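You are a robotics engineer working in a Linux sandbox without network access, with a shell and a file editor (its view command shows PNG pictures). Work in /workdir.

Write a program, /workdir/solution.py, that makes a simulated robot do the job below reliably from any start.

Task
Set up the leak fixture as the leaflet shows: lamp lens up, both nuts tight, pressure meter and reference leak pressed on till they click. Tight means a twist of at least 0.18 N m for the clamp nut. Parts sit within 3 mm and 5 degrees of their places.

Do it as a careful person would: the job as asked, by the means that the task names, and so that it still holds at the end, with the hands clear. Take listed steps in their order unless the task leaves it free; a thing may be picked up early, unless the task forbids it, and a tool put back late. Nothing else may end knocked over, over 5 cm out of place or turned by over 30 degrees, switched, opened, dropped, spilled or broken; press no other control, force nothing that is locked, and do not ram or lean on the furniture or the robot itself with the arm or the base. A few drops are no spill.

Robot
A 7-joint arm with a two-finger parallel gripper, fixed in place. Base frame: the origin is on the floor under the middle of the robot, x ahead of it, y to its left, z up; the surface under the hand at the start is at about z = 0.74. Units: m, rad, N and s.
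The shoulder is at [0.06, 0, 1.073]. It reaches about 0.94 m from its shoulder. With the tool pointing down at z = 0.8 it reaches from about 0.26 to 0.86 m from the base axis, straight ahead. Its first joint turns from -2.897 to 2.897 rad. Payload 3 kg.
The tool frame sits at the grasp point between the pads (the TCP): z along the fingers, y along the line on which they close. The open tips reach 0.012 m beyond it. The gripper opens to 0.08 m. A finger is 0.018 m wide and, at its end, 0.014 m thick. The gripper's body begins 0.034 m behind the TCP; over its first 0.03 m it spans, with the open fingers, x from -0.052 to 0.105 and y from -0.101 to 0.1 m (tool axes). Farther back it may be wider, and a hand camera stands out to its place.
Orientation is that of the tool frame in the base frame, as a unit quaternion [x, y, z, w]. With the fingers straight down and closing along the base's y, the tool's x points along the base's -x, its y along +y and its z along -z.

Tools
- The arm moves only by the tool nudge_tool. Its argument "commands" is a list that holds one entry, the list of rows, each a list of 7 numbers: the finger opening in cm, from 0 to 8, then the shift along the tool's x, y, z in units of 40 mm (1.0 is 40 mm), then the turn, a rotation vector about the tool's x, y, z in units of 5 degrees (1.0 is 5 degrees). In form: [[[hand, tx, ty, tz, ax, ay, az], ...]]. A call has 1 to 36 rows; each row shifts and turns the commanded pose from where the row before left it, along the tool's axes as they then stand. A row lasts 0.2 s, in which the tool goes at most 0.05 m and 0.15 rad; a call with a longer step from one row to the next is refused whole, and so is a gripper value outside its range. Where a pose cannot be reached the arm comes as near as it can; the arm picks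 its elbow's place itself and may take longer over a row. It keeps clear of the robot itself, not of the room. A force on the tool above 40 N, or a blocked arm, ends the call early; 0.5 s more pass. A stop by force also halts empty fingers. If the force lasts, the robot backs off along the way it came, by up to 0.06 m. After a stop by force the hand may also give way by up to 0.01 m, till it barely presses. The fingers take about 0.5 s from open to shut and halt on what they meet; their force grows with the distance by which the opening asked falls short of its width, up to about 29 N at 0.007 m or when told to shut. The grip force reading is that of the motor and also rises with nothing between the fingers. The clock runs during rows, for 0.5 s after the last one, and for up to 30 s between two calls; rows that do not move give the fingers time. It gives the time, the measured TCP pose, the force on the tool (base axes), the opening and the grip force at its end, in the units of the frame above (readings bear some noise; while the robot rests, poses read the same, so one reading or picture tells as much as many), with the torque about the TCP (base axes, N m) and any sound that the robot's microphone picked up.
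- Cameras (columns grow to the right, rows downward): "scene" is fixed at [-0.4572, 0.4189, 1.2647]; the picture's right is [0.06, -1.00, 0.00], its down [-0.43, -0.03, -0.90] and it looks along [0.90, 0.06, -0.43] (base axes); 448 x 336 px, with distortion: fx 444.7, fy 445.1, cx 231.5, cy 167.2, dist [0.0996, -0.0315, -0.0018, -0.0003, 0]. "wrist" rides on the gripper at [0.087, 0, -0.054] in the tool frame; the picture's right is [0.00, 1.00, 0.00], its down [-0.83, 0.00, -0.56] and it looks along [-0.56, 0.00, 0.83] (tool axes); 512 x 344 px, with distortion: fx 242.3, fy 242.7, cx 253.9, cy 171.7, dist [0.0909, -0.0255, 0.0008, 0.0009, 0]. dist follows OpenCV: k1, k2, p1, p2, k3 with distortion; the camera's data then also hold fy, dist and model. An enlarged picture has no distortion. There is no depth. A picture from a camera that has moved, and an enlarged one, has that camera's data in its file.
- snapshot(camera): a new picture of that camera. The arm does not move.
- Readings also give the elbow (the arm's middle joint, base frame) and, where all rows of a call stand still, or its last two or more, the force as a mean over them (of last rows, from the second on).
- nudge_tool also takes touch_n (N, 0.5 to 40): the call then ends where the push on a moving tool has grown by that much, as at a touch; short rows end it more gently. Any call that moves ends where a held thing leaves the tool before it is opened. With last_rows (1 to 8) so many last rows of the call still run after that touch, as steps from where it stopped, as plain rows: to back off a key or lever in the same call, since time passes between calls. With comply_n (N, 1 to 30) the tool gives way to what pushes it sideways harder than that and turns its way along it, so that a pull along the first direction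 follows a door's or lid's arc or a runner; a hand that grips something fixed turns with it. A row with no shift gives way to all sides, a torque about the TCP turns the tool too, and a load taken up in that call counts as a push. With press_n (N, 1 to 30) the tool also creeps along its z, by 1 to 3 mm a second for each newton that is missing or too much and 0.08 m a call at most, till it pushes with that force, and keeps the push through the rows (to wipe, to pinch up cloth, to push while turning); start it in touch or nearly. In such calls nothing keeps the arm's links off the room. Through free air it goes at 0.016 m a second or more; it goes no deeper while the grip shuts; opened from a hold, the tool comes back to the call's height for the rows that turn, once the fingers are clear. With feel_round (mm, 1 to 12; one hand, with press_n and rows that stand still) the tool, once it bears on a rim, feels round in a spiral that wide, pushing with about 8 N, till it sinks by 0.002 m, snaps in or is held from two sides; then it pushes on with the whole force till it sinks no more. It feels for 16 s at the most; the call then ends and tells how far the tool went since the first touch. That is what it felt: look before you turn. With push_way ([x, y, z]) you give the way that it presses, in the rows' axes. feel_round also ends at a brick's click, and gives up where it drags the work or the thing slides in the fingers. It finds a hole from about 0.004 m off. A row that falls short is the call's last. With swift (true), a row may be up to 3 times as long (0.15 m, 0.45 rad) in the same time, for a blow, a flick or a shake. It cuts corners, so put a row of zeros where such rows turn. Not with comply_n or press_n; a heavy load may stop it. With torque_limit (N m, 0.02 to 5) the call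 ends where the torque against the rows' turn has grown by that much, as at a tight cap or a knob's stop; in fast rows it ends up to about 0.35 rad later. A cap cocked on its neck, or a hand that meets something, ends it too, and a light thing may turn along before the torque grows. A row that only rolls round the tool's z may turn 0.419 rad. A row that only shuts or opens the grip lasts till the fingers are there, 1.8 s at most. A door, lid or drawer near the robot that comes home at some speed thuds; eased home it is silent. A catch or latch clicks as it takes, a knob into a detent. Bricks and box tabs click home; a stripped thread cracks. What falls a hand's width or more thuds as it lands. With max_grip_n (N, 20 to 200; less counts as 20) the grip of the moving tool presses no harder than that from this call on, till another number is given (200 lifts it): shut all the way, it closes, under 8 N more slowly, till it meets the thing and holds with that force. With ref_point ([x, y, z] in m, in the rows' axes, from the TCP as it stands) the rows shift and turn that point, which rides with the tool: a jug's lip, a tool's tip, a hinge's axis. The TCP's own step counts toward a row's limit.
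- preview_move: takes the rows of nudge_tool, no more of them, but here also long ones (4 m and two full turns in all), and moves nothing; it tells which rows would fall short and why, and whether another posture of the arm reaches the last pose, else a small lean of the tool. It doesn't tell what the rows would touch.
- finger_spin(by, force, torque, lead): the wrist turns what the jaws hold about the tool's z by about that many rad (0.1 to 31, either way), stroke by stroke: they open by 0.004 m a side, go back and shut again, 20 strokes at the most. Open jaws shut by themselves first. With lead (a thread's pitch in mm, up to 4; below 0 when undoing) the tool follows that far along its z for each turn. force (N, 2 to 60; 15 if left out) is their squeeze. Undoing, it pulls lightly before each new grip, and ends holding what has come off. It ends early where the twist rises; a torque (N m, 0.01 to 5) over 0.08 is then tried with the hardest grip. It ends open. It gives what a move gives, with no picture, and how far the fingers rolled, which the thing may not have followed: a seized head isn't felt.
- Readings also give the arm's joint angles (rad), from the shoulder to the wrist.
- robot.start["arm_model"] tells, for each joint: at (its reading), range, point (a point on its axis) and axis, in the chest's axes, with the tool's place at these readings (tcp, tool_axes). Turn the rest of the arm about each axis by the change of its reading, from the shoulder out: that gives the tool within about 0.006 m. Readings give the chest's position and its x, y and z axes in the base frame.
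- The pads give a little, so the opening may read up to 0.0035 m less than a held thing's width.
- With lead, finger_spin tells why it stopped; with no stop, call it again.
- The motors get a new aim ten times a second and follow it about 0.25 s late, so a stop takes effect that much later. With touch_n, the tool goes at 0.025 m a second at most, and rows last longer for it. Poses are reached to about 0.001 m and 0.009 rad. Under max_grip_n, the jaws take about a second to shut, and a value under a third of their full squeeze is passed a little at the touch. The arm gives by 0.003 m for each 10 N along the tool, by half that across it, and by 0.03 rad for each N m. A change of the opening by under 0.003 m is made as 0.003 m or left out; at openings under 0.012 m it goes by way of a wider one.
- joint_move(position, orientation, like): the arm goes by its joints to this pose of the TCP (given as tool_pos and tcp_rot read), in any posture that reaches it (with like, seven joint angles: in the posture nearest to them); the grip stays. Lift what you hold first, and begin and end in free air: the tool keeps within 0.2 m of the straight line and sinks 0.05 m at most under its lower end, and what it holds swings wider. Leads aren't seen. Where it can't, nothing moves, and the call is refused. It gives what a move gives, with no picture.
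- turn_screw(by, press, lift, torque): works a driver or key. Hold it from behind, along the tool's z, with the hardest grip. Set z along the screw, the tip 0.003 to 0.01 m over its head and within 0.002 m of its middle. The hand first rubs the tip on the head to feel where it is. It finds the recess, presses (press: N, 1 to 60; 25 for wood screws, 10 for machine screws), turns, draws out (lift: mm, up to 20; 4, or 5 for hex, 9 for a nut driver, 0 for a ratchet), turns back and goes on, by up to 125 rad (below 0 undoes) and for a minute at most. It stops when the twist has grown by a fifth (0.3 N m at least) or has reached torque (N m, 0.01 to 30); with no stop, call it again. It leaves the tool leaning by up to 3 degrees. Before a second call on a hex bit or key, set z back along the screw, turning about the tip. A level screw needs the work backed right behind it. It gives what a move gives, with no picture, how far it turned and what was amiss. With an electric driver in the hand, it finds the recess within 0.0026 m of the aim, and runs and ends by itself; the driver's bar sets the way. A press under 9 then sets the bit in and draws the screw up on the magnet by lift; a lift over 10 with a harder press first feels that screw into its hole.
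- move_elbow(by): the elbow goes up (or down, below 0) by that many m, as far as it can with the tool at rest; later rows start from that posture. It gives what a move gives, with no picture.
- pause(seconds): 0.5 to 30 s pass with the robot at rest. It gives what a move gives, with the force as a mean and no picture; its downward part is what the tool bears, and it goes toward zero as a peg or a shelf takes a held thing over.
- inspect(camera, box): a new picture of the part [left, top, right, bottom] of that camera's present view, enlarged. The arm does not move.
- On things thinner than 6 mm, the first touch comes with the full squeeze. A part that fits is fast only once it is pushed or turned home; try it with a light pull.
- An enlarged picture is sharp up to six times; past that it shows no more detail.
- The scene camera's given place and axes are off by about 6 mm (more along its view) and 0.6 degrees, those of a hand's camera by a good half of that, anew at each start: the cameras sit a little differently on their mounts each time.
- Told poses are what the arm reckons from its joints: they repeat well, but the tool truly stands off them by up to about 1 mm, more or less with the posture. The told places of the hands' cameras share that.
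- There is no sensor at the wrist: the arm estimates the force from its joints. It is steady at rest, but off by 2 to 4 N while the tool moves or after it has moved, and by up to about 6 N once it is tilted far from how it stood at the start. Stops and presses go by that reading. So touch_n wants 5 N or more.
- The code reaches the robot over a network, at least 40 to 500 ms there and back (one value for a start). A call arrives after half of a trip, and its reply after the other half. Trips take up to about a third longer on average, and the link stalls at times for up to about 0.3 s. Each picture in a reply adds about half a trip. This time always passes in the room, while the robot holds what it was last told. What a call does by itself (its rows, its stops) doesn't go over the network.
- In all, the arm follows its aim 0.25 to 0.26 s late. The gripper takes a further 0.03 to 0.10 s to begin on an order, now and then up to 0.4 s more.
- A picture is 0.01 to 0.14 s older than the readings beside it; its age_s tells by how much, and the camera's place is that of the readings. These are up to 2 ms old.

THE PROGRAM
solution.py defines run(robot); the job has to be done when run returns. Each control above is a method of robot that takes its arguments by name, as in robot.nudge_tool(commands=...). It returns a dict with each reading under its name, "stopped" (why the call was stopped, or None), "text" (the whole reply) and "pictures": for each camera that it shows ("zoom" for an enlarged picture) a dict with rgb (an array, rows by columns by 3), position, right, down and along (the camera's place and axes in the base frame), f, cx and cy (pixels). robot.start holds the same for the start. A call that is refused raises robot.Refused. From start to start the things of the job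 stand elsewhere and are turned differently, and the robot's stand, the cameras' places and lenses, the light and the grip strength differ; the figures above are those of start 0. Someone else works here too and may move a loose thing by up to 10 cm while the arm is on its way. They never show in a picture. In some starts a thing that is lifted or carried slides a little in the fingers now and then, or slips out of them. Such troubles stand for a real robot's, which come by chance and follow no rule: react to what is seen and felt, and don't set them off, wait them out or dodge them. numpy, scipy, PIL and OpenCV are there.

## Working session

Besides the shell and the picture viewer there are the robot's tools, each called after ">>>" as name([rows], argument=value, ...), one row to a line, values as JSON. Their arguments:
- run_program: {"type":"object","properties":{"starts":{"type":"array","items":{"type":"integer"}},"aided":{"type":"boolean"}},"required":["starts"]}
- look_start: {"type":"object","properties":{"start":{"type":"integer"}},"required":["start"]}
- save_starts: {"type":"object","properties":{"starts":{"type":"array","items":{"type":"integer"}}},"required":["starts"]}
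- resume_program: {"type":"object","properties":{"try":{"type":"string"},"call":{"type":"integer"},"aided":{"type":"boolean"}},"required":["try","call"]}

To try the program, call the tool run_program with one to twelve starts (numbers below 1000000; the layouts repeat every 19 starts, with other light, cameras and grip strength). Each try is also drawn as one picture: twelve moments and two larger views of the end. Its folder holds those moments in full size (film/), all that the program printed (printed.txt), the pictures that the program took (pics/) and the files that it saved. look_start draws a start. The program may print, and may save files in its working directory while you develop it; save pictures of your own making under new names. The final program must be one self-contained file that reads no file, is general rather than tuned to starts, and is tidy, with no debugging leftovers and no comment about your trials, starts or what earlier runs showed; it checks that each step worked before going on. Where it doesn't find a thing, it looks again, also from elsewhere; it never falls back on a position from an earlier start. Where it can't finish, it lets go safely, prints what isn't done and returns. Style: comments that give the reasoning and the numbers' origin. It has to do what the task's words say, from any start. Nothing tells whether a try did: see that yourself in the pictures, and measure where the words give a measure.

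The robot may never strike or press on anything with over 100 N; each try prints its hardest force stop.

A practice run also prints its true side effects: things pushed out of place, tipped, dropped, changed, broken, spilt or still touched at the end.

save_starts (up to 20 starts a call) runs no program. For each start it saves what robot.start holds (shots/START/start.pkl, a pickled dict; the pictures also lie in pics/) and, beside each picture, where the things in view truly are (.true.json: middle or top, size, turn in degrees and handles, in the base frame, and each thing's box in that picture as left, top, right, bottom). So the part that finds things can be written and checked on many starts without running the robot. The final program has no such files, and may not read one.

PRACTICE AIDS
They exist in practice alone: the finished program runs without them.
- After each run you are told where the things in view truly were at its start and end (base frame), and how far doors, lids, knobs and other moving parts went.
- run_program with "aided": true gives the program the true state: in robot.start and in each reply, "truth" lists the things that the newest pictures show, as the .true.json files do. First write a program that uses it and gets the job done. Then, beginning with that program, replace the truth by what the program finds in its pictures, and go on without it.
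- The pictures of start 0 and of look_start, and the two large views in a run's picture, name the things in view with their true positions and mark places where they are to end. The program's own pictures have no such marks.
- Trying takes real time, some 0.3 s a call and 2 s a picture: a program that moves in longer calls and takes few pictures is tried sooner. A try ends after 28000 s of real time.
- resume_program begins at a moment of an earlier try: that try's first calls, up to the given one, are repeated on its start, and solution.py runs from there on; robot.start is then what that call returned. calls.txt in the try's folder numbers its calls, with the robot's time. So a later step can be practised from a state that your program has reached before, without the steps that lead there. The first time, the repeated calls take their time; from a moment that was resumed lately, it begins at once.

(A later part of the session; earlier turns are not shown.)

```bash
cd /workdir && cat src/d_find.py src/e_arm.py
```

```text
# ---------------------------------------------------------------------------
# Finding things by colour and outline.
# ---------------------------------------------------------------------------

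SURE = 0.55     # the share of an outline that has to lie on edges ...
CERTAIN = 0.78  # ... and the share that only the right thing, in the right pose, comes up to


def colours(picture):
    """Masks of the colours that tell the things apart; hue is in degrees, the rest from 0 to 1. The bounds lie
    about midway between the things' colours, which leaves room for the light and the camera's colour cast."""
    hue, purity, value = np.moveaxis(cv2.cvtColor(cv2.GaussianBlur(picture.rgb, (0, 0), 0.7) / 255,
                                                  cv2.COLOR_RGB2HSV), -1, 0)
    hue = wrap(hue - 150) + 150  # from -30 to 330, so that red doesn't straddle the ends
    masks = {
        'mat': (hue > 130) & (hue < 180) & (purity > 0.33),
        'red': (hue < 8) & (purity > 0.5) & (value > 0.2),
        'orange': (hue >= 8) & (hue < 33) & (purity > 0.42) & (value > 0.2),
        'yellow': (hue >= 33) & (hue < 68) & (purity > 0.5) & (value > 0.3),
        'brass': (hue >= 25) & (hue < 95) & (purity > 0.4) & (value > 0.12),
        'cream': (hue > 35) & (hue < 85) & (purity > 0.1) & (purity < 0.48) & (value > 0.3),
        'blue': (hue > 200) & (hue < 240) & (purity > 0.42) & (value > 0.15),
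        'grey': (purity < 0.3) & (value > 0.25),
        'black': (purity < 0.4) & (value <= 0.25),
    }
    return {name: mask & (picture.clear > 0) for name, mask in masks.items()}


def blobs(picture, mask, z, area, narrowest=0.0):
    """The middles of a mask's patches that cover about `area` mm^2 of the level z.

    The mask is first drawn as seen from above, 2 mm to a pixel, and rid of all that is
    narrower than `narrowest`: the tape marks, and the fringes of other things.
    """
    rows, columns = mask.shape
    corners = picture.on_level(list(itertools.product((0, columns), (0, rows))), z)[:, :2]
    corners = corners.clip(picture.camera[:2, 3] - 600, picture.camera[:2, 3] + 600)
    origin, size = corners.min(0), (np.ptp(corners, axis=0) / 2 + 2).astype(int)
    warp = cv2.getPerspectiveTransform(
        np.float32(list(itertools.product((0, columns), (0, rows // 2)))),
        np.float32((picture.on_level(list(itertools.product((0, columns), (0, rows // 2))), z)[:, :2] - origin) / 2))
    plan = (cv2.warpPerspective(mask.astype(np.float32), warp, size.tolist()) > 0.4).astype(np.uint8)
    plan = cv2.morphologyEx(plan, cv2.MORPH_CLOSE, np.ones((3, 3)))
    disc = cv2.getStructuringElement(cv2.MORPH_ELLIPSE, (int(narrowest / 4) * 2 + 1,) * 2)
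    _, _, stats, middles = cv2.connectedComponentsWithStats(cv2.morphologyEx(plan, cv2.MORPH_OPEN, disc))
    sizes = 4 * stats[:, cv2.CC_STAT_AREA] / area
    return [np.r_[origin + 2 * middle, z] for middle, size in zip(middles[1:], sizes[1:]) if 0.35 < size < 3.2]


def share(picture, mask, points):
    """The share of these points that show the mask's colour."""
    return picture.sample(mask, points)[0].sum() / len(points)


def spot_fixture(picture, table):
    """A red and a blue disc, 160 mm apart on a grey plate."""
    masks = colours(picture)
    face = np.array([[x, y, PLATE_TOP] for x in range(-100, 101, 20) for y in range(-70, 41, 15)], float)
    best, best_score = None, 0.5
    for red in blobs(picture, masks['red'], table + 25, 300):
        for blue in blobs(picture, masks['blue'], table + 25, 300):
            if abs(np.linalg.norm(red - blue) - 2 * PORT_X) < 14:
                pose = shift(*((red + blue) / 2 - 25 * UP)) @ turn(z=bearing(red - blue)) @ shift(y=-PORT_Y)
                if share(picture, masks['grey'], apply(pose, face)) > 0.7:
                    pose, score = fit(fixture_outline, [picture], pose, [9, 9, 6, 0, 0, 3], 5.0)
                    if score > best_score:
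                        best, best_score = pose, score
    return best


def spot_leaflet(pictures, fixture):
    """It stands behind the fixture, facing the same way."""
    poses = [fixture @ shift(y=220) @ turn(z=yaw) @ turn(x=-LEAFLET_LEAN) for yaw in np.arange(-15, 16, 2.0)]
    pose = search(leaflet_outline, pictures, poses, grid(30, 1, 5 * fixture[:3, 0], 3 * fixture[:3, 1])[::2], 4.0)
    return fit(leaflet_outline, pictures, pose, [8, 8, 0, 0, 0, 3], 8.0)


def mask_of(kind, masks):
    return np.any([masks[name] for name in kind.colours], 0)


def candidates(kind, picture, masks, table):
    """The places on the mat where a patch has about a part's colour and size."""
    mask = mask_of(kind, masks)
    narrowest = 0 if kind is RING else 0.58 * kind.span
    return [point - kind.level * UP for point in blobs(picture, mask, table + kind.level, kind.area, narrowest)]


def is_coloured(kind, picture, pose):
    """Whether the picture has a part's colour where it would be: the seal ring's outline is much like the bell's."""
    covered = (picture.clear > 0) & (picture.without([surround(placed(kind.solids, pose), -1)]).clear == 0)
    least = {RING: 0.12, METER: 0.3, LEAK: 0.3}.get(kind, 0.5)  # a ring is mostly hole; the others are part metal
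    return mask_of(kind, colours(picture))[covered].sum() > least * covered.sum()


def shows_tip(picture, pose):
    """Whether the leak's end that faces the camera shows brass if, and only if, this pose makes it the tip."""
    tip_faces = apply(inv(pose), picture.camera[:3, 3])[2] > 22
    end = apply(pose, grid(5, 1.0) + 43 * tip_faces * UP)
    log('brass', tip_faces, round(share(picture, colours(picture)['brass'], end), 2))  #D
    return (share(picture, colours(picture)['brass'], end) > 0.08) == tip_faces


def locate(kind, rest, picture, point, reach, yaws=None):
    """The pose and the score of a part that rests this way within `reach` of a point on the mat."""
    lying = is_lying(rest)
    if yaws is None:
        spacing = {BAR: 2.0, NEST: 4.0}.get(kind, 10.0 if lying else 4.0)  # the ends of a long part swing farther
        yaws = np.arange(0, 360 if lying and kind is not BAR else max(kind.period, 1), spacing)
    spins = (0, 7, 14) if kind is NUT and lying else (0,)
    poses = [shift(*point) @ turn(z=yaw) @ rest @ turn(z=spin) for yaw in yaws for spin in spins]
    poses = [search(kind.outline, [picture], poses, grid(reach, 2.0))]
    if lying and kind in (LAMP, BELL, LEAK):  # their two ends have much the same outline
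        poses.append(poses[0] @ inv(rest) @ turn(z=180) @ rest)
    if lying and kind is LEAK:
        poses = [max(poses, key=partial(shows_tip, picture))]
    leans = lying and kind is RING  # on anything, and so at any angle
    slack, reach = ([3, 3, 5, 8, 8, 0], 3.0) if leans else ([3, 3, 1.5, 0, 0, 4], 2.0)
    pose, score = best_of(fit(kind.outline, [picture], pose, slack, reach, shift(*(pose @ inv(rest))[:3, 3]))
                          for pose in poses)
    return pose, score * is_coloured(kind, picture, pose)


def recognise(kinds, picture, point, reach):
    """Which of some kinds of part is at a point on the mat, and how it rests there: pose, score, kind and rest."""
    def merit(entry):
        # In doubt, a part rests as it was laid out. The outline of a plain underside fits the top as well.
        _, score, kind, rest = entry
        return score + (score > SURE and rest is kind.rests[0]) * (0.25 if kind in (LAMP, NEST) else 0.04)

    found = [(*locate(kind, rest, picture, point, reach), kind, rest) for kind in kinds for rest in kind.rests]
    log('recognise', [(k.name, round(tilt_of(r)), round(float(s), 2)) for _, s, k, r in found if s > 0.3], point.round())  #D
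    return max(found, key=merit)


def attitudes(kind, tilt):
    """The ways in which a part may be turned at a tilt, some 15 degrees apart. Teeth are too fine to count."""
    yaws = np.linspace(0, 360, max(1, round(24 * np.sin(np.radians(tilt)))), endpoint=False)
    spins = range(0, 180, 15) if kind.period == 180 else (0,)
    return [turn(z=yaw) @ turn(y=tilt) @ turn(z=spin - yaw) for yaw in yaws for spin in spins]


def make_out(kind, pictures, middle, others):
    """The pose and the score of a part that is turned in any way, from several pictures and about its middle."""
    centred = shift(z=-kind.height() / 2)
    ball = np.vstack([grid(np.sqrt(200 - z * z), 4.0) + z * UP for z in range(-12, 13, 4)])
    fits = []
    for tilt in range(0, 91 if kind in (BAR, RING) else 181, 15):  # those two are the same either way up
        poses = [shift(*middle) @ attitude @ centred for attitude in attitudes(kind, tilt)]
        fits.append(settle(kind, pictures, search(kind.outline, pictures, poses, ball, 2.5), others))
    return best_of(fits)


def settle(kind, pictures, pose, others):
    """Refine a pose that may be off by 8 mm and 10 degrees, and give its score."""
    about = pose @ shift(z=kind.height() / 2)
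    pose = fit(unhidden(kind.outline, pose, others), pictures, pose, [8, 8, 8, 10, 10, 10], 8.0, about)[0]
    spins = range(0, 20, 3) if kind is NUT else (0,)
    return best_of(fit(unhidden(kind.outline, pose, others), pictures, pose @ turn(z=spin), [3, 3, 3, 4, 4, 4], 3.0,
                       about) for spin in spins)


# ---------------------------------------------------------------------------
# The arm.
# ---------------------------------------------------------------------------

FINGERS_DOWN = np.diag([-1.0, 1.0, -1.0, 1.0])
THREAD = 1.25   # the pitch of the M8 studs
ALOFT = 1130.0  # the leaflet's top is at 1010, and a move by the joints may sink by 50
GIVE = 0.3      # mm per newton along the tool, half of it across (from the robot's description)


def hand(facing, pitch=0.0):
    """Fingers down, the camera looking toward a bearing; pitch swings the fingers that way and the camera down."""
    return turn(z=facing) @ turn(y=-pitch) @ FINGERS_DOWN


def raised(pose, height):
    return shift(z=height) @ pose


def joined(row):
    """The pose of a position, a lean and a bearing."""
    return shift(*row[:3]) @ turn(*row[3:6]) @ hand(row[6])


def lengths(steps):
    """Of steps in position, lean and bearing. A row may go 50 mm and 8.6 degrees; a degree counts as 4 mm."""
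    swing = np.linalg.norm(steps[..., 3:6], axis=-1) + np.abs(steps[..., 6])
    return np.maximum(np.linalg.norm(steps[..., :3], axis=-1), 4 * swing)


class Trouble(Exception):
    """A step went wrong in a way that calls for looking again and starting it over."""


class Failure(Exception):
    """The job can't be finished."""


class Arm:
    def __init__(self, robot):
        self.robot = robot
        self.clicked = False
        self.read(robot.start)
        self.aim = self.pose  # rows add up on the commanded pose, not on the measured one
        self.jaws = 80.0
        model = robot.start['arm_model']
        self.zero_pose, self.zero_joints = self.pose, np.array(model['at'])
        self.limits = np.array(model['range'])
        self.axes = unit(np.array(model['axis']))
        self.pivots = 1000 * (np.array(model['point']) + robot.start['chest position'])
        self.shoulder = self.pivots[0]
        self.lens = robot.start['pictures']['wrist']
        self.scene = robot.start['pictures']['scene']  #D
        self.camera = inv(self.pose) @ camera_pose(self.lens)  # as told, in the tool frame
        self.camera_samples = []
        self.mount = np.eye(4)  # from the told camera to the true one
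        self.mount_doubt = 5.0

    def read(self, reply):
        self.pose = shift(*(1000 * np.array(reply['tool_pos'])))
        self.pose[:3, :3] = Rotation.from_quat(reply['tcp_rot']).as_matrix()
        self.joints = np.array(reply['joint angles'])
        self.opening = 1000 * reply['opening']
        self.force = np.array(reply['force'])
        self.clicked |= any(line.startswith('heard') and ('snap' in line or 'click' in line)
                            for line in reply.get('text', '').splitlines())
        self.reply = reply
        return reply

    # -- kinematics

    def chain(self, joints):
        """The tool's pose, and each joint's pivot and axis, at these joint angles."""
        turns = Rotation.from_rotvec(self.axes * (joints - self.zero_joints)[:, None]).as_matrix()
        pose, pivots, axes = np.eye(4), [], []
        for rotation, pivot, axis in zip(turns, self.pivots, self.axes):
            pivots.append(pose[:3, :3] @ pivot + pose[:3, 3])
            axes.append(pose[:3, :3] @ axis)
            link = np.eye(4)
            link[:3, :3], link[:3, 3] = rotation, pivot - rotation @ pivot
            pose = pose @ link
        return pose @ self.zero_pose, np.array(pivots), np.array(axes)

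    def outward(self, point):
        return bearing(point - self.shoulder)

    def radius(self, point):
        return np.linalg.norm((point - self.shoulder)[:2])

    def split(self, pose):
        """A tool pose as position, lean and bearing, the bearing counted the way that the last joint can turn."""
        across = np.cross(-UP, pose[:3, 2])
        lean = unit(across) * np.degrees(np.arctan2(np.linalg.norm(across), -pose[2, 2]))
        middle = self.outward(pose[:3, 3]) - np.degrees(self.limits[6].mean())
        facing = middle + wrap(bearing(-(turn(*-lean) @ pose)[:3, 0]) - middle)
        return np.r_[pose[:3, 3], lean, facing]

    def posture(self, pose, margin=0.12):
        """Joint angles for a pose with the elbow up, or None if one is within `margin` rad of a limit."""
        out = self.outward(pose[:3, 3])
        joints = np.array([np.radians(out), 0.5, 0.0, 1.7, 0.0, 0.9, np.radians(out - self.split(pose)[6])])
        for _ in range(40):
            tool, pivots, axes = self.chain(joints)
            twist = Rotation.from_matrix(pose[:3, :3] @ tool[:3, :3].T).as_rotvec()
            error = np.r_[pose[:3, 3] - tool[:3, 3], 300 * twist]  # a radian weighs as 300 mm
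            if np.linalg.norm(error) < 0.5:
                inside = (joints > self.limits[:, 0] + margin) & (joints < self.limits[:, 1] - margin)
                return joints if inside.all() else None
            slopes = np.hstack([np.cross(axes, tool[:3, 3] - pivots), 300 * axes]).T
            slopes[:, 2] *= 0.3  # spare the third joint, which swings the elbow sideways
            change = slopes.T @ np.linalg.solve(slopes @ slopes.T + 25 * np.eye(6), error)
            change[2] *= 0.3
            joints = joints + change / max(1.0, np.abs(change).max() / 0.4)
            joints[3] = max(joints[3], 0.6)  # the elbow is straight at 0.47 rad and loses control near there
        return None

    # -- moving

    def between(self, start, goal, spacing):
        """Poses along the straight way between two, as `split` gives them; a degree counts as 4 mm."""
        a, b = self.split(start), self.split(goal)
        return np.linspace(a, b, int(lengths(b - a) / spacing) + 2)

    def nudge(self, poses, **options):
        """One call, a row for each pose. True if the tool got to the last one."""
        rows, last = [], self.aim
        for pose in poses:
            rows.append([self.jaws / 10, *(six_of(inv(last) @ pose) / [40, 40, 40, 5, 5, 5]).tolist()])
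            last = pose
        reply = self.read(self.robot.nudge_tool(commands=[rows], **options))
        # The commanded pose is not told, and stops and presses shift it. Where the tool is farther
        # from its aim than friction and load explain, take the aim to be where the tool is.
        error = six_of(inv(last) @ self.pose)
        off, askew = np.linalg.norm(error[:3]) - GIVE * np.linalg.norm(self.force), np.linalg.norm(error[3:])
        self.aim = self.pose if reply['stopped'] or off > 1.2 or askew > 1.2 else last
        if self.aim is not last: log('stop', error.round(1), self.force)  #D
        if 'left the tool' in (reply['stopped'] or ''):
            self.read(self.robot.pause(seconds=1.0))  # the opening tells nothing till the jaws have come to rest
            raise Trouble('it slipped out of the fingers')
        return not reply['stopped'] and off < 8 and askew < 4

    def follow(self, path, pace, **options):
        """Go along a path of `split` poses, at most `pace` mm a row, easing in and out."""
        along = np.r_[0, np.cumsum(lengths(np.diff(path, axis=0)))]
        count = int(1.3 * along[-1] / pace) + 1
        even = np.arange(1, count + 1) / count
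        marks = along[-1] * (even - 0.3 * np.sin(2 * np.pi * even) / (2 * np.pi))
        poses = [joined(row) for row in np.transpose([np.interp(marks, along, column) for column in path.T])]
        return all(self.nudge(poses[k:k + 36], **options) for k in range(0, count, 36))

    def move(self, goal, pace=32.0, **options):
        return self.follow(self.between(self.aim, goal, 1e4), pace, **options)

    def repose(self, goal):
        """Go to a pose by the joints, into the elbow-up posture that the plans count on."""
        like = self.posture(goal)
        self.read(self.robot.joint_move(position=(goal[:3, 3] / 1000).tolist(),
                                        orientation=Rotation.from_matrix(goal[:3, :3]).as_quat().tolist(),
                                        like=(self.joints if like is None else like).tolist()))
        self.aim = self.pose

    def unwind(self):
        """Restore the elbow. At full stretch it may pass through straight, and rows can't bring it back from there.
        Rows also let it wander sideways, as the third joint shows, till the shoulder meets its limits: raise it
        again, and where that isn't enough, change the posture high above everything."""
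        if self.joints[3] < 0.52:
            self.repose(shift(*50 * (UP - heading(self.outward(self.pose[:3, 3])))) @ self.pose)
            dbg('unbent', self.joints)  #D
        if abs(self.joints[2]) > 0.5 and self.move(raised(self.aim, 50), 16.0):  # the tool wanders by some 15 mm
            if self.read(self.robot.move_elbow(by=0.3))['stopped']:
                self.aim = self.pose
            dbg('elbow', self.joints)  #D
        if abs(self.joints[2]) > 0.9 and self.move(raised(self.aim, ALOFT - self.aim[2, 3])):
            self.repose(self.aim)
            dbg('reposed', self.joints)  #D

    def line_up(self, goal, tolerance, tries):
        """Friction leaves the tool up to 1 mm off its aim, differently after each move. Aim past the
        goal by the error, till that is within the tolerances along the base's axes."""
        for _ in range(tries):
            self.look(self.pose[None, :3, 3])
            error = (goal - self.pose)[:3, 3]
            log('line_up', error.round(2))  #D
            if np.linalg.norm(error / tolerance) < 1:
                return
            self.move(shift(*error) @ self.aim)

    def press(self, newtons, distance):
        """Creep down about this far till the tool pushes with a force, giving way sideways to what guides it."""
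        for rows in (int(distance / 3) + 6, 8, 8):  # it goes some 3 mm a row
            self.nudge([self.aim] * rows, press_n=newtons, push_way=(-UP @ self.aim[:3, :3]).tolist(), comply_n=5)
            if not self.reply['stopped']:  # the aim has crept on, and stays ahead by what the arm gives
                along = self.pose[:3, 2] * (self.pose[:3, 2] @ self.force)
                self.aim = shift(*-GIVE * (self.force + along) / 2) @ self.pose
            if self.force[2] > 0.7 * newtons:
                return

    def spin(self, torque):
        """Screw on with the fingers. Gives how far they rolled in rad, and whether the torque was reached."""
        reply = self.read(self.robot.finger_spin(by=31, force=15, torque=torque, lead=THREAD))
        self.aim, self.jaws = self.pose, self.opening
        return reply['fingers rolled'], 'rose to the torque' in (reply['stopped'] or '')

    def unload(self):
        """Take the aim back to where the tool stands, so that it doesn't spring forward when the jaws open."""
        self.move(self.pose, 8.0)

    def set_jaws(self, opening, **options):
        self.jaws = float(np.clip(opening, 0, 80))
        self.nudge([self.aim], **options)

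    # -- looking

    def look(self, points=None):
        """A picture enlarged round these points, or the whole view. It also tells the tool's pose
        to 0.1 mm, which is finer than the readings do."""
        size = np.array(self.lens['rgb'].shape[1::-1], float)
        middle, half = size / 2, size / 2
        if points is not None:
            local = apply(inv(self.pose @ self.camera @ self.mount), points)
            flat = local[:, :2] / np.maximum(local[:, 2:], 20.0)
            flat *= 1 + self.lens['dist'][0] * np.minimum(np.sum(flat ** 2, 1, keepdims=True), 1.0)
            pixels = np.clip(flat * self.lens['f'] + [self.lens['cx'], self.lens['cy']], 0, size)
            half = size / 2 * np.clip(np.max(np.ptp(pixels, axis=0) / size), 0.2, 1.0)
            middle = np.clip((pixels.min(0) + pixels.max(0)) / 2, half, size - half)
        box = np.clip(np.round([middle - half, middle + half]), 0, size).astype(int).ravel().tolist()
        data = self.robot.inspect(camera='wrist', box=box)['pictures']['zoom']
        if len(self.camera_samples) < 8:  # the readings' noise averages out of the camera's told place
            self.camera_samples.append(six_of(inv(self.pose) @ camera_pose(data)))
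            self.camera = step(np.mean(self.camera_samples, 0))
        self.pose = camera_pose(data) @ inv(self.camera)
        picture = Picture(data, self.pose, self.opening)
        picture.correct(self.mount, self.mount_doubt)
        return picture

    def calibrate(self):
        """Find how the camera sits on the hand from where it shows the fingers. True if they were clear to see."""
        pictures = []
        for _ in range(2):
            pictures.append(self.look(apply(self.pose, box_corners([[-9, -60, -24], [9, 60, 14]]))))
            pictures[-1].clear[:] = 1
        outline = finger_outline(self.opening)
        # The mount is said to be off by 3 to 4 mm and a third of a degree.
        x, score = solve(lambda eye: outline, pictures, lambda x: [inv(self.camera @ step(x))] * 2,
                         [4, 4, 4, 0.5, 0.5, 0.5], [9, 7, 5, 3, 2, 1, 0.6, 0.4, 0.4])
        if score > 0.75:
            self.mount, self.mount_doubt = step(x), 1.2
        return score > 0.75
```

```bash
cd /workdir && cat src/f_bench.py
```

```text
# ---------------------------------------------------------------------------
# The bench: what stands where, and how to get about among it.
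# ---------------------------------------------------------------------------

TABLE = 740.0   # from the robot's description; the fixture's outline refines it
FLOOR = 50.0    # travel at least this high: it clears any loose part, wherever it has been moved
MARGIN = 12.0   # and this far from everything known


@dataclass(eq=False)
class Thing:
    kind: Kind
    pose: np.ndarray
    rest: np.ndarray  # how it rests on the mat; None in the hand and on the fixture
    place: object = None  # once it has been fitted

    def solids(self):
        return placed(self.kind.solids, self.pose)

    def middle(self):
        return self.solids()[0].pose[:3, 3]

    def waist(self):
        """The frame in which it is gripped: z up, and x along it if it is oblong or lies on its side."""
        frame = self.pose @ shift(z=self.kind.waist)
        if self.kind.period != 180:
            return shift(*frame[:3, 3]) @ turn(z=bearing(frame[:3, 2]) * is_lying(frame))
        if self.has_tumbled():
            return shift(*self.middle()) @ turn(z=bearing(frame[:3, 2 if self.is_on_edge() else 1]) - 90)
        return frame

    def width(self):
        """Between the pads. A nest or bar that has tumbled is held by two faces of its block."""
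        if self.kind.period == 180 and self.has_tumbled():
            return 2 * self.kind.solids[0].half[2 if self.is_on_edge() else 1]
        return self.kind.width

    def has_tumbled(self):
        """The leak, which is laid out on its side, and a leaning ring are righted on the way to their places."""
        return self.kind not in (LEAK, RING) and tilt_of(self.pose) > 20

    def is_on_edge(self):
        """Of the nest or the bar: whether it stands on a long side."""
        return abs(self.pose[2, 1]) > 0.7


class Bench:
    def __init__(self, arm):
        self.arm = arm
        self.table = TABLE
        self.fixture = self.leaflet = self.seal_rest = None
        self.things = []
        self.views, self.mats = [], []  # whole views from above, and where they show the mat
        self.last_seen = None           # where a part was when it went missing
        self.misses = 0                 # how often in a row a part wasn't there, when looked at from close by

    # -- keeping clear

    def solids(self, but=None):
        """Of all that is known."""
        fixed = ((FIXTURE, self.fixture), (LEAFLET, self.leaflet), (SEAL_REST, self.seal_rest))
        return ([solid for solids, pose in fixed if pose is not None for solid in placed(solids, pose)]
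                + [solid for thing in self.things if thing is not but for solid in thing.solids()])

    def hand_solids(self, tool):
        """The hand without its fingers, and the wrist, which stays turned toward the shoulder."""
        wrist = shift(*apply(tool, [0, 0, -207]))
        back = unit(np.cross(tool[:3, 2], np.cross(self.arm.shoulder - wrist[:3, 3], tool[:3, 2])))
        wrist[:3, :3] = np.stack([back, np.cross(tool[:3, 2], back), tool[:3, 2]], 1)
        return placed(HAND, tool) + placed(WRIST, wrist)

    def room(self, tool, narrow, wide, thing, play=0.0):
        """The clearance of a hand that takes or lets go of a thing. The fingers, whose size is known
        closely, count 5 mm more, may come close to the mat, and may stop short by `play`."""
        others = self.solids(but=thing)
        body, tips = self.hand_solids(tool), placed(fingers(narrow, wide), raised(tool, play))
        return min(clearance(body, others, 15.0), lowest(body) - self.table, clearance(tips, others, 10.0) + 5,
                   15.0 if lowest(tips) > self.table + 0.5 else 0.0)

    def travel(self, goal, load=(), but=None, pace=32.0):
        """Go up, across as low as is safe, and down. `load` is the held solids in the tool frame."""
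        arm = self.arm
        arm.unwind()
        path = arm.between(arm.aim, goal, 15.0)
        others = self.solids(but)
        load = [*load, *fingers(min(arm.opening, arm.jaws or 80), max(arm.opening, arm.jaws))]
        lifts = []
        for row in path:
            moving = self.hand_solids(joined(row)) + placed(load, joined(row))
            lift = max(0.0, self.table + FLOOR - lowest(moving))
            while lift < 300 and clearance(placed(moving, shift(z=lift)), others, MARGIN) < MARGIN:
                lift += 10.0
            lifts.append(lift)
        # Hold each height for a step on either side, and ramp between heights at 45 degrees.
        steps = np.abs(np.subtract.outer(range(len(path)), range(len(path))))
        across = path.copy()
        across[:, 2] = np.max(path[:, 2] + lifts - 15.0 * (steps - 1).clip(0), axis=1)
        across[:, 2] = np.maximum(across[:, 2], path[:, 2])
        log('travel', np.round(across[::4, 2] - self.table).astype(int)) if across[:, 2].min() < 1000 else 0  #D
        if not arm.follow(np.vstack([path[:1], across, path[-1:]]), pace):
            raise Trouble('the arm was stopped on its way')

    # -- finding things

    def station(self, outward, radius, height=430.0):
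        """A pose from which the camera looks down on the mat, the fingers out of the way on the far side."""
        attitude = hand(outward, -12)
        eye = self.arm.shoulder * [1, 1, 0] + radius * heading(outward) + (self.table + height) * UP
        return shift(*(eye - (attitude @ self.arm.camera)[:3, 3])) @ attitude

    def find_fixture(self):
        """Go over the middle of the mat as the scene camera shows it, and look round from there."""
        arm = self.arm
        rows, columns = arm.robot.start['pictures']['scene']['rgb'].shape[:2]
        scene = Picture(arm.robot.inspect(camera='scene', box=[0, 0, columns, rows])['pictures']['zoom'])
        mat, ways = colours(scene)['mat'], np.arange(-120, 121, 5)
        foot = arm.shoulder * [1, 1, 0] + self.table * UP
        weights = [share(scene, mat, foot + np.outer(range(450, 850, 20), heading(way))) + 1e-6 for way in ways]
        middle = np.average(ways, weights=weights)
        calibrated = False
        for aside, radius in ((0, 420), (0, 530), (25, 530), (-25, 530), (50, 500), (-50, 500)):
            arm.jaws = 80.0 if calibrated else 50.0
            self.travel(self.station(middle + aside, radius))
            calibrated = calibrated or arm.calibrate()
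            pose = spot_fixture(arm.look(), self.table) if calibrated else None
            if pose is not None:
                self.fixture = pose
                if self.gauge_fixture([5, 5, 5, 0, 0, 1.5]):
                    self.table = self.fixture[2, 3]
                    return
                self.fixture = None
        raise Failure('the base plate was not found')

    def gauge_fixture(self, slack=(2, 2, 1.5, 0.3, 0.3, 0.4)):
        """Measure the fixture again from here. The arm's reckoning is off by up to half a degree,
        differently in each posture, so only a measure from close by is good for fitting a part."""
        picture = self.arm.look(surround(placed(FIXTURE[:1], self.fixture), 10))
        picture = picture.without([solid.grown(1.5) for thing in self.things for solid in thing.solids()])
        pose, score = fit(fixture_outline, [picture], self.fixture, slack, 3.0, self.fixture)
        dbg('fixture', six_of(inv(self.fixture) @ pose).round(2), round(score, 2))  #D
        if score < SURE:
            return False
        for thing in self.things:
            if thing.place:
                thing.pose = pose @ inv(self.fixture) @ thing.pose
        self.fixture = pose
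        return True

    def seat(self, place):
        """The ring, the lamp and the bell centre on the nest, which has 0.6 mm of play on its dowels."""
        pose = self.fixture @ place.seat
        for thing in self.things:
            if thing.kind is NEST and thing.place and place.kind in (RING, LAMP, BELL):
                pose[:2, 3] = thing.pose[:2, 3]
        return pose

    def missing(self, things=None):
        """The kinds of part that are lacking among some things, or among all that are known."""
        kinds = [thing.kind for thing in (self.things if things is None else things)]
        return [kind for kind in KINDS if kinds.count(kind) < (2 if kind is NUT else 1)]

    def unfitted(self):
        return self.missing([thing for thing in self.things if thing.place])

    def forget(self, thing):
        self.things.remove(thing)
        self.last_seen = thing.middle()

    def survey(self, wanted):
        """Look over the mat, from more and more places, till these kinds of part have been found."""
        arm = self.arm
        out = arm.outward(self.fixture[:3, 3])
        # The first three views overlap and cover the mat within reach; the others look round things that hide it.
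        stations = [(out + aside, radius, height) for aside, radius, height in (
            (0, 530, 430), (28, 530, 430), (-28, 530, 430), (0, 400, 430),
            (-45, 460, 430), (-14, 620, 340), (14, 620, 340), (45, 460, 430))]
        if self.last_seen is not None:  # the camera looks 22 degrees outward
            stations.insert(0, (arm.outward(self.last_seen), np.clip(arm.radius(self.last_seen) - 130, 380, 620), 340))
        arm.jaws = 80.0
        for station in stations:
            self.travel(self.station(*station))
            self.views.append(arm.look())
            self.mats.append(colours(self.views[-1])['mat'])
            if self.leaflet is None or len(self.views) <= 3:
                pose, score = spot_leaflet(self.views, self.fixture)
                self.leaflet = pose if score > 0.4 else self.leaflet
            self.note(self.views[-1])
            if not set(wanted) & set(self.missing()) and self.leaflet is not None and len(self.views) >= 3:
                return

    def suspects(self, kind):
        """The points, low over the mat or at any height over the plate, where the latest views agree best on a
        patch of a part's colour that nothing known accounts for."""
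        plate, *fittings = placed(FIXTURE, self.fixture)
        spots = apply(self.fixture, np.mgrid[-420:421:6, -180:211:6, 8:135:6].reshape(3, -1).T)
        spots = spots[(spots[:, 2] < self.table + 45) | (plate.distances(spots * [1, 1, 0] + self.table * UP) < 30)]
        alike = [solid for thing in self.things if set(thing.kind.colours) & set(kind.colours) for solid in thing.solids()]
        alike += fittings + [solid for solids, pose in ((LEAFLET, self.leaflet), (SEAL_REST, self.seal_rest))
                             if pose is not None for solid in placed(solids, pose)]
        face = apply(self.fixture, grid(90, 6.0, second=(0, 0.4, 0)) + [0, -25, PLATE_TOP])
        votes, voters = np.zeros((2, len(spots)))
        for view in self.views[-9:]:
            view = view.without([solid.grown(3) for solid in alike])
            mask, bare = mask_of(kind, colours(view)), view.sample(view.rgb, face)[0]
            if 'grey' in kind.colours and len(bare) > 20:  # the plate is grey too, but paler
                mask &= np.linalg.norm(view.rgb / np.median(bare, axis=0) - 1, axis=-1) > 0.35
            blur = kind.span / 3 * view.f / (view.camera[2, 3] - self.table)
            values, shown = view.sample(cv2.GaussianBlur(mask.astype(np.float32), (0, 0), blur), spots)
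            votes[shown] += values
            voters += shown
        votes /= voters + 1
        for _ in range(3):
            spot = spots[votes.argmax()]
            log('suspect', apply(inv(self.fixture), spot).round(), votes.max().round(2))  #D
            yield spot
            votes[np.linalg.norm(spots - spot, axis=1) < kind.span + 15] = 0

    def rummage(self, kind):
        """Look for a part that has fallen on the fixture or leans on something, from three sides."""
        arm = self.arm
        for spot in self.suspects(kind):
            size, pictures = max(solid.half.max() for solid in kind.solids) + 30, []
            for aside, back in ((-11, 130), (0, 40), (11, 130)):
                self.travel(self.station(arm.outward(spot) + aside, np.clip(arm.radius(spot) - back, 380, 640), 300))
                pictures.append(arm.look(spot + box_corners([[-size, -size, -20], [size, size, 20]])))
            pose, score = make_out(kind, pictures, spot, self.solids())
            dbg('rummage', kind.name, six_of(inv(self.fixture) @ pose)[:3].round(), round(tilt_of(pose)), round(score, 2))  #D
            RUMMAGED.append((copy.copy(self), kind, pictures, spot, pose, score))  #D
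            if score > SURE:
                return self.things.append(Thing(kind, pose, None))

    def level(self, point):
        """The point on the mat, or on the base plate, that lies under another."""
        plate = placed(FIXTURE, self.fixture)[0]
        return np.r_[point[:2], self.table + PLATE_TOP * (plate.distance(np.r_[point[:2], self.table + 10][None]) < 0)]

    def explore(self):
        """A part that isn't found now is looked for again when its turn comes."""
        if self.fixture is None:
            self.find_fixture()
        self.survey(KINDS)
        return True

    def loose(self, kind):
        """The parts of a kind that are still to be fitted."""
        if kind in self.missing():
            self.survey([kind])
        if kind in self.missing():
            self.rummage(kind)
        things = [thing for thing in self.things if thing.kind is kind and not thing.place]
        if not things:
            raise Failure(f'the {kind.name} was not found')
        return things

    def note(self, wide):
        """Enlarge each patch of a whole view that no known thing explains, and see which part it is."""
        tried = []
        for kind in self.unfitted():
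            view = wide.without([solid.grown(4) for solid in self.solids() if not self.bears(solid, kind)])
            masks = colours(view)
            for point in candidates(kind, view, masks, self.table):
                around = point + [(kind.span / 2 + 22) * heading(way) for way in range(0, 360, 20)]
                if (share(view, masks['mat'], around) > 0.25 and self.arm.radius(point) < 950
                        and steepness(view.camera[:3, 3] - point, 0) > 0.4  # at a flat angle the mat glares
                        and not any(np.linalg.norm(point - other) < 15 for other in tried)):
                    self.identify(kind, point)
                    tried += [point] if 'grey' in kind.colours else []

    def bears(self, solid, kind):
        """Whether this is the seal rest, which lies under the ring and hides nothing of it."""
        is_there = self.seal_rest is not None and gap(solid.pose, self.seal_rest) < 1e-6
        return kind is RING and is_there and not solid.rounding

    def identify(self, kind, point):
        """Enlarge a patch of about a part's colour and size, and list what it turns out to be."""
        size = max(solid.half.max() for solid in kind.solids) + 28
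        picture = self.arm.look(point + box_corners([[-size, -size, 0], [size, size, 35]]))
        hiding = placed(FIXTURE, self.fixture)
        hiding += [solid for thing in self.things if thing.rest is None for solid in thing.solids()]
        picture = picture.without([solid.grown(1) for solid in hiding if solid.distance(point[None]) < size])
        rivals = [rival for rival in self.unfitted() if rival.colours[0] == kind.colours[0]]
        pose, score, kind, rest = recognise(rivals, picture, point, 18.0)
        if score < (SURE if self.misses < 2 else CERTAIN) or not picture.frames(surround(placed(kind.solids, pose), -3)):
            return
        same = sorted((thing for thing in self.things if thing.kind is kind and thing.rest is not None),
                      key=lambda thing: gap(thing.pose, pose))
        if same and (gap(same[0].pose, pose) < 15 or kind not in self.missing() and score > CERTAIN):
            same[0].pose, same[0].rest = pose, rest
        elif kind in self.missing():
            self.things.append(Thing(kind, pose, rest))
        if kind is RING:
            self.gauge_rest(picture, pose)

    def gauge_rest(self, picture, ring):
        """A ring that lies high is on its rest, which shows as a block that hides the mat."""
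        foot = shift(*ring[:2, 3], ring[2, 3] - REST_HEIGHT)
        is_high = abs(foot[2, 3] - self.table) < 4 and tilt_of(ring) < 5
        if is_high and (self.seal_rest is None or not 6 < gap(self.seal_rest, ring) < 20):
            points, covered = surround(SEAL_REST, -1), ~colours(picture)['mat']
            poses = [foot @ turn(z=yaw) for yaw in range(0, 180, 2)]
            shares = np.array([share(picture, covered, apply(pose, points)) for pose in poses])
            self.seal_rest = poses[gaussian_filter1d(shares, 2.0, mode='wrap').argmax()]
            log('rest', six_of(self.seal_rest).round(1), shares.max().round(2))  #D

    def gauge(self, thing):
        """Measure a loose part from close by. If it isn't there any more, forget it and return False."""
        kind, before = thing.kind, thing.pose
        picture = self.arm.look(surround(thing.solids(), 16))
        if thing.rest is None:
            thing.pose, score = self.refit(thing, picture, [thing.pose])
        else:
            points, eye = surround(thing.solids(), 0)[::7], picture.camera[:3, 3]
            picture = picture.without([s.grown(1) for s in self.solids(but=thing)
                                       if hidden(points, eye, [s]).any() and not self.bears(s, kind)])
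            point, lying = self.level((before @ inv(thing.rest))[:3, 3]), is_lying(before)
            if kind is RING or thing.has_tumbled():  # how these rest is easily mistaken from afar
                thing.pose, score, _, thing.rest = recognise([kind], picture, point, 14.0)
            else:
                yaws = bearing(before[:3, 2 if lying else 0]) + np.arange(-10, 11, 2.0)
                thing.pose, score = locate(kind, thing.rest, picture, point, 14.0,
                                           yaws if lying or kind.period == 180 else None)
        if score < CERTAIN:  # it may lean on something
            pose, free = settle(kind, [picture], thing.pose, self.solids(but=thing))
            if free > max(CERTAIN, score + 0.1):
                dbg('leans', round(score, 2), round(free, 2), round(tilt_of(pose)))  #D
                thing.pose, score, thing.rest = pose, free, None
        dbg('gauge', kind.name, six_of(inv(before) @ thing.pose).round(1), round(score, 2))  #D
        self.misses = self.misses + 1 if score < SURE else 0
        if score < SURE:
            self.forget(thing)
        elif kind is RING and thing.rest is not None:
            self.gauge_rest(picture, thing.pose)
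        return score >= SURE

    def refit(self, thing, picture, guesses):
        """The pose of a part on the fixture, from the best of some guesses, and its score."""
        kind = thing.kind
        outline = unhidden(kind.outline, guesses[0], self.solids(but=thing))
        if kind is NUT:
            guesses = [search(outline, [picture], [guess @ turn(z=yaw) for yaw in range(-10, 10, 2)],
                              grid(5, 0.5, UP, 0 * UP), 0.4) for guess in guesses]
        return best_of(fit(outline, [picture], guess, [2, 2, 3, 2, 2, 2]) for guess in guesses)

    def mat_share(self, points):
        """The greatest share of these points at which a view from above has shown bare mat."""
        return max(share(view, mat, points) for view, mat in zip(self.views, self.mats))
```

```bash
cd /workdir && cat src/g_plan.py
```

```text
# ---------------------------------------------------------------------------
# Choosing how to hold a part. The hand points straight down where it can, and
# leans to reach far, to stand up what lies, or to keep clear of something.
# Choices are weighed by a cost, in which a millimetre of lost room counts 1.
# ---------------------------------------------------------------------------

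PAD = 8.0      # the pads bear from 5 to 11 mm beyond the TCP, and the tips touch at 13
SPARE = 14.0   # the jaws open this much wider than the part
PITCHES = (0, 15, 25, -15, -25, -35, -45)  # beyond these the camera or the black box meets the mat


def leaning(tool):
    """An attitude of the hand, and how far under the TCP the mat has to be to leave it 7 mm and the fingers 1 mm."""
    return tool, min(lowest(placed(HAND, tool)) - 7, lowest(placed(fingers(0, 0), tool)) - 1)


LEANS = [leaning(hand(0, pitch)) for pitch in range(-60, 41, 2)]
ROLLS = [leaning(hand(0) @ turn(x=roll)) for roll in (-45, 45)]  # on edge, the bar tips over at 30 degrees


@dataclass(eq=False)
class Place:
    """Where a part belongs."""
    name: str
    kind: Kind
    seat: np.ndarray   # in the fixture's frame
    lead: float        # this far above that, the part first meets its guides
    play: float = 0.0  # the fingers may stop short by this much, for it slides home by itself


NUT_PLACES = (Place('nut on the blue side', NUT, shift(x=-POST_X, z=STUD_TOP - 9), 9.0),  # where the thread begins
              Place('nut on the red side', NUT, shift(x=POST_X, z=STUD_TOP - 9), 9.0))
# In the leaflet's order. The bell, 30 mm high, carries the bar, and first meets the lamp's top.
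PLACES = (Place('nest', NEST, shift(z=PLATE_TOP), DOWEL_TOP - PLATE_TOP),
          Place('seal ring', RING, shift(z=PLATE_TOP + NEST_DECK), NEST_TOP - NEST_DECK, 12.0),
          Place('lamp', LAMP, shift(z=PLATE_TOP + NEST_FLOOR), NEST_TOP - NEST_FLOOR, 10.0),
          Place('bell', BELL, shift(z=BAR_SEAT - 30), 18.5),
          Place('bar', BAR, shift(z=BAR_SEAT), STUD_TOP - BAR_SEAT),
          *NUT_PLACES,
          Place('pressure meter', METER, shift(-PORT_X, PORT_Y, PORT_TOP), NIPPLE_TOP - PORT_TOP),
          Place('reference leak', LEAK, shift(PORT_X, PORT_Y, PORT_TOP), NIPPLE_TOP - PORT_TOP))


@dataclass(eq=False)
class Grip:
    tool: np.ndarray
    hold: np.ndarray  # the part's pose in the tool frame, once the jaws have shut on it
    width: float      # between the pads, then
    opening: float
    family: tuple     # the grips of a family differ only by a turn that leaves the part looking the same
    cost: float
    skew: float = 0.0
    drag: tuple = (0.0, 0.0, 0.0)  # the open fingers shift the part this far before they shut


def cheapest(options, judge):
    """Of pairs of cost and option, the one that costs least once `judge` has added to that."""
    winner, least = None, np.inf
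    for cost, option in sorted(options, key=lambda pair: pair[0]):
        if cost >= least:
            break
        cost += judge(option)
        if cost < least:
            winner, least = option, cost
    return winner, least


def dip(pitch):
    """How far the lowest corner of the fingers lies under the middle between the pads."""
    return 5 * np.cos(np.radians(pitch)) + 9 * np.sin(np.radians(abs(pitch)))


def ring_grips(ring, seal_rest):
    """One finger inside the wall and one outside: deep, with the wall over free air, or just by the tips.
    To make room for the inner finger, the ring is drawn over the side of its rest, but not so far that it tips off."""
    is_on_rest = bool(seal_rest is not None and gap(seal_rest, ring.pose) < 20 and tilt_of(ring.pose) < 5)
    for facing, side, pitch in itertools.product(range(0, 360, 15), (1, -1), (0, 15, 22, 30, -15, -22)):
        across = 27.0 * side * hand(facing)[:3, 1]
        wall = ring.pose @ shift(*across)
        if ring.rest is None:  # it hangs on the collar, and the pads level it as they shut
            wall = shift(*wall[:3, 3]) @ turn(z=bearing(wall[:3, 0]))
        shallow, deep = dip(pitch) + 0.6, dip(pitch) - 3.5  # held any deeper, the ring would jam on the collar
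        for height, drag, cost in [(shallow, 0, 30), (deep, 0, 0)] + [(deep, 6, 0), (deep, 12, 0)] * is_on_rest:
            attitude = shift(z=height) @ hand(facing, pitch) @ shift(z=-PAD)
            aside = drag * heading(bearing(wall[:3, :3] @ across))
            if not drag or abs(apply(inv(seal_rest), ring.pose[:3, 3] + aside)[1]) < SEAL_REST[0].half[1]:
                yield Grip(shift(*aside) @ wall @ attitude, inv(shift(*across) @ attitude), RING.width, 13.0,
                           (side, pitch, height), cost + abs(pitch) / 3, drag=aside)


def hooked(hold):
    """The pose of a held ring from the collar's rim, when the inner finger touches that and the far side
    dips 4 mm under it. On the ring's 59 mm, each degree of tilt lowers the far side by a millimetre."""
    toward = turn(z=bearing(apply(inv(hold), [0, 0, PAD])))
    tilt = 5.0 - lowest(placed(fingers(4, 4), inv(hold)))
    return toward @ shift(x=-1.5, z=tilt / 2 - 4) @ turn(y=-tilt) @ inv(toward)


def grip_points(thing, awry):
    """Where a part may be taken: how far along its x and how far above its waist, and what that costs. A tumbled
    nest is taken nearer to one end, or that would meet the gripper's body, and the collar the fingers. Taken higher
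    up, it can be had from between the posts; the bar can be had by an end that sticks out."""
    if thing.kind is NEST and thing.has_tumbled():
        points = [(35, 0, 0), (35, 18, 10)] if thing.is_on_edge() else [(15, 0, 0), (30, 0, 20)]
    else:
        points = [(0, 0, 0)] + [(45, 0, 60)] * (thing.kind is BAR and awry)
    return sorted({(side * along, rise, cost) for along, rise, cost in points for side in (1, -1)})


def grips_of(thing, table, awry):
    """The ways to take a part. With `awry`, also those that only serve to lay it elsewhere: the jaws may turn it."""
    kind, frame, tumbled = thing.kind, thing.waist(), thing.has_tumbled()
    floor = max(table, lowest(thing.solids()) + NEST_DECK * (kind is NEST and not tumbled))
    is_oblong = kind is BAR or is_lying(thing.pose) or kind is NEST and tumbled
    most = {LEAK: 45, BAR: 30}.get(kind, 0) * (awry and is_oblong)
    facings, pitches = (0, 180) if is_oblong else range(0, 360, 10), PITCHES + (30, -50) * tumbled
    for facing, pitch, skew, (along, rise, cost) in itertools.product(facings, pitches, range(-most, most + 1, 15),
                                                                      grip_points(thing, awry)):
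        opening = thing.width() / np.cos(np.radians(skew)) + 18 * np.tan(np.radians(abs(skew))) + SPARE
        middle = shift(*along * thing.pose[:3, 0] + rise * UP) @ frame
        middle = raised(middle, max(0.0, floor + 1.7 + dip(pitch) - middle[2, 3]))
        attitude = hand(facing, pitch) @ shift(z=-PAD)
        cost += abs(pitch) / 3 + abs(skew) / 2 + 20 * (kind is BAR and pitch > 15)  # then the bar blinds the camera
        if opening <= 80:
            yield Grip(middle @ turn(z=skew) @ attitude, inv(middle @ attitude) @ thing.pose, thing.width(), opening,
                       (pitch, facing if is_oblong else facing % 180 * (kind is NEST), along, rise), cost, skew)


def end_grips(thing):
    """A round part that has rolled up against something can still be taken out by its two ends."""
    length = thing.kind.height()
    middle = shift(*apply(thing.pose, length / 2 * UP)) @ turn(z=bearing(thing.pose[:3, 2]))
    for facing, pitch in itertools.product((90, 270), PITCHES):
        rise = max(0.0, lowest(thing.solids()) + 1.7 + dip(pitch) - middle[2, 3])
        tool = raised(middle, rise) @ hand(facing, pitch) @ shift(z=-PAD)
        yield Grip(tool, inv(tool) @ thing.pose, length, length + SPARE, (pitch, facing), 40 + abs(pitch) / 3)


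def nearest_rest(kind, hold, tilt=0.0):
    """How to set down a held part as nearly at this tilt as the hand can lean without meeting the mat. From taking
    to letting go that makes some 80 degrees, so what is upside down takes two goes. Sideways the hand is too wide
    to lean so near the mat: a nest or bar that stood on edge is let go from up to 30 mm above it."""
    held, rests = surround(placed(kind.solids, hold), 0), []
    for tool, depth in LEANS + ROLLS * (kind.period == 180):
        points = apply(tool, held)
        if points[:, 2].min() < depth or abs(tool[0, 2]) < 0.01:
            rest = shift(*-points[:, :2].mean(0), -min(points[:, 2].min(), depth)) @ tool @ hold
            rests.append((abs(tilt_of(rest) - tilt) - tilt_of(tool) / 10, rest))  # other things equal, upright
    return min(rests, key=lambda pair: pair[0])[1]


class Planner:
    def __init__(self, bench):
        self.bench, self.arm = bench, bench.arm
        self.tried = []  # where the hand has taken and set down parts: what has to be done again has not served

    def staleness(self, tool):
        """It costs as much as all the room to repeat a pose, so that a second try is made another way."""
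        changes = [six_of(inv(other) @ tool) for other in self.tried]
        return 15 * sum(np.linalg.norm(change[:3]) < 10 and np.linalg.norm(change[3:]) < 12 for change in changes)

    def twist(self, tool):
        """It costs a little to turn the hand away from the middle of the last joint's range."""
        return abs(self.arm.split(tool)[6] - self.arm.outward(tool[:3, 3])) / 40

    def stretch(self, tool):
        """With the elbow at 1 rad the arm has 25 mm of reach left, at 0.75 rad only 7 mm."""
        joints = self.arm.posture(tool)
        return np.inf if joints is None else 30 * max(0.0, 1.0 - joints[3]) + 100 * max(0.0, 0.75 - joints[3])

    def trouble(self, tool, thing, opening, play=0.0):
        """What a pose for taking or letting go costs in lack of room and in stretch."""
        room = self.bench.room(tool, thing.width(), opening, thing, play)
        return 15 - room + self.stretch(tool) if room > 5.5 else np.inf

    def delivery(self, thing, hold, place):
        """The turn about the upright with which a part so held best goes on its seat, or None, and its cost."""
        seat = raised(self.bench.seat(place), place.lead * (thing.kind is RING))
        holding = hooked(hold) @ inv(hold) if thing.kind is RING else inv(hold)
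        others = self.bench.solids(but=thing)

        def judge(yaw):
            tool = seat @ turn(z=yaw) @ holding
            cost = self.trouble(tool, thing, thing.width() + 10, place.play)
            if cost == np.inf:
                return cost
            points = apply(raised(seat, place.lead), surround(thing.kind.solids, 0)[::5])
            return cost + 30 * hidden(points, (raised(tool, place.lead) @ self.arm.camera)[:3, 3], others).mean()

        yaws = (0, 180) if thing.kind.period == 180 else range(0, 360, 8)
        return cheapest([(self.twist(seat @ turn(z=yaw) @ holding), yaw) for yaw in yaws], judge)

    def grip(self, thing, place=None):
        """The best way to take a part so that it can go straight to this place, or to take it at all."""
        deliveries = {}
        if place is not None and thing.has_tumbled():
            return None, np.inf

        def judge(grip):
            if deliveries.get(grip.family) == np.inf:
                return np.inf
            cost = self.trouble(grip.tool, thing, grip.opening)
            if cost < np.inf and np.any(grip.drag):
                cost += self.stretch(shift(*-grip.drag) @ grip.tool)
            if cost == np.inf or clearance(HAND, placed(thing.kind.solids, grip.hold), 5.0) < 5:
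                return np.inf
            if grip.skew and clearance(placed(thing.kind.solids, grip.tool @ grip.hold),
                                       self.bench.solids(but=thing), 5.0) < 5:
                return np.inf
            if place is not None and grip.family not in deliveries:
                deliveries[grip.family] = self.delivery(thing, grip.hold, place)[1]
            if thing.has_tumbled() and grip.family not in deliveries:
                deliveries[grip.family] = 1.5 * tilt_of(nearest_rest(thing.kind, grip.hold))
            return cost + deliveries.get(grip.family, 0.0)

        if thing.kind is RING:
            grips = list(ring_grips(thing, self.bench.seal_rest))
        else:
            grips = list(grips_of(thing, self.bench.table, awry=place is None))
            if place is None and thing.kind.period != 180 and is_lying(thing.pose):
                grips += end_grips(thing)
        options = [(grip.cost + self.twist(grip.tool) + self.staleness(grip.tool), grip) for grip in grips]
        return cheapest(options, judge)

    def draw(self, thing):
        """A pose with the shut fingertips on a part's top, and a shift that brings it nearer and into the open."""
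        arm, bench = self.arm, self.bench
        out, others = arm.outward(thing.middle()), bench.solids(but=thing)
        top = np.r_[thing.middle()[:2], surround(thing.solids(), 0)[:, 2].max()]
        # Leaning tips bear 5 mm short of the pads' middle. Near the part's edge they may tip it up.
        tools = [(2 * short + abs(pitch) / 10, shift(*top + (5 - short) * np.sign(pitch) * heading(facing))
                  @ shift(z=dip(pitch)) @ hand(facing, pitch) @ shift(z=-PAD))
                 for short in (0, 4, 8) for pitch in (30, 35, *PITCHES)
                 for facing in out + np.arange(0, 360, 7.5)]
        tool = cheapest(tools, lambda tool: self.trouble(raised(tool, -3), thing, 0.0))[0]

        def judge(way):
            parts = [shift(*part * way) for part in (0.33, 0.67, 1)]
            room = min(clearance(placed(thing.solids(), raised(part, 6)), others, 30.0) for part in parts)
            return 30 - room + max(self.trouble(part @ tool, thing, 0.0) for part in parts) if room > 4 else np.inf

        # Out to 700 mm the hand can lean any way, and 110 mm from the plate its body can turn any way.
        plate, mat = placed(FIXTURE, bench.fixture)[0], np.r_[top[:2], bench.table] + grid(80, 10.0)
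        ways = [length * heading(out + aside) for length in (40, 60, 80, 100) for aside in range(0, 360, 15)]
        ways = [(max(arm.radius(top + way), 700) / 2 - min(plate.distance((top + way)[None]), 110) / 3, way)
                for way in ways if bench.mat_share(mat + 2 * way) > 0.3]  # not toward the table's edge
        way = None if tool is None else cheapest(ways, judge)[0]
        if way is None:
            raise Failure(f'the {thing.kind.name} is out of reach')
        return tool, way

    def spare_spot(self, thing, hold, rest, place):
        """A pose on the bare mat in which the held part can be set down and then taken as its place needs, or None."""
        arm, bench, held = self.arm, self.bench, thing.pose
        size = max(solid.half.max() for solid in thing.kind.solids)
        disc = grid(size + 20, 10.0)
        out = arm.outward(bench.fixture[:3, 3])
        spots = [arm.shoulder * [1, 1, 0] + bench.table * UP + radius * heading(out + aside)
                 for radius in range(440, 701, 20) for aside in range(-40, 41, 3)]
        others = bench.solids(but=thing)
        spots = [spot for spot in spots if min(solid.distance(spot[None] + 10 * UP) for solid in others) > size + 45]
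        # The way there is shorter, and lower, if it doesn't lead over the fixture.
        plate = placed(FIXTURE, bench.fixture)[0]
        spots.sort(key=lambda spot: np.linalg.norm(spot - held[:3, 3])
                   + 200 * (plate.distance(np.linspace(spot, np.r_[held[:2, 3], spot[2]], 20)) < size))

        def judge(pose):
            cost = self.trouble(pose @ inv(hold), thing, max(thing.width(), arm.opening) + 10, max(place.play, 4.0))
            if cost < np.inf and (thing.kind.period == 180 or is_lying(rest)):
                thing.pose = pose
                cost += np.clip(self.grip(thing, None if thing.has_tumbled() else place)[1] - 25, 0, 100)
                thing.pose = held
            return cost

        tried, best, least = [], None, np.inf
        for spot in spots:
            if len(tried) > 12 or least < 15:
                break
            if all(np.linalg.norm(spot - other) > 45 for other in tried) and bench.mat_share(spot + disc) > 0.97:
                tried.append(spot)
                poses = [shift(*spot) @ turn(z=yaw) @ rest for yaw in range(0, 360, 30)]
                costs = [self.twist(pose @ inv(hold)) + self.staleness(pose @ inv(hold)) for pose in poses]
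                pose, cost = cheapest(zip(costs, poses), judge)
                best, least = (pose, cost) if cost < least else (best, least)
        if best is not None:
            self.tried.append(best @ inv(hold))
        return best
```

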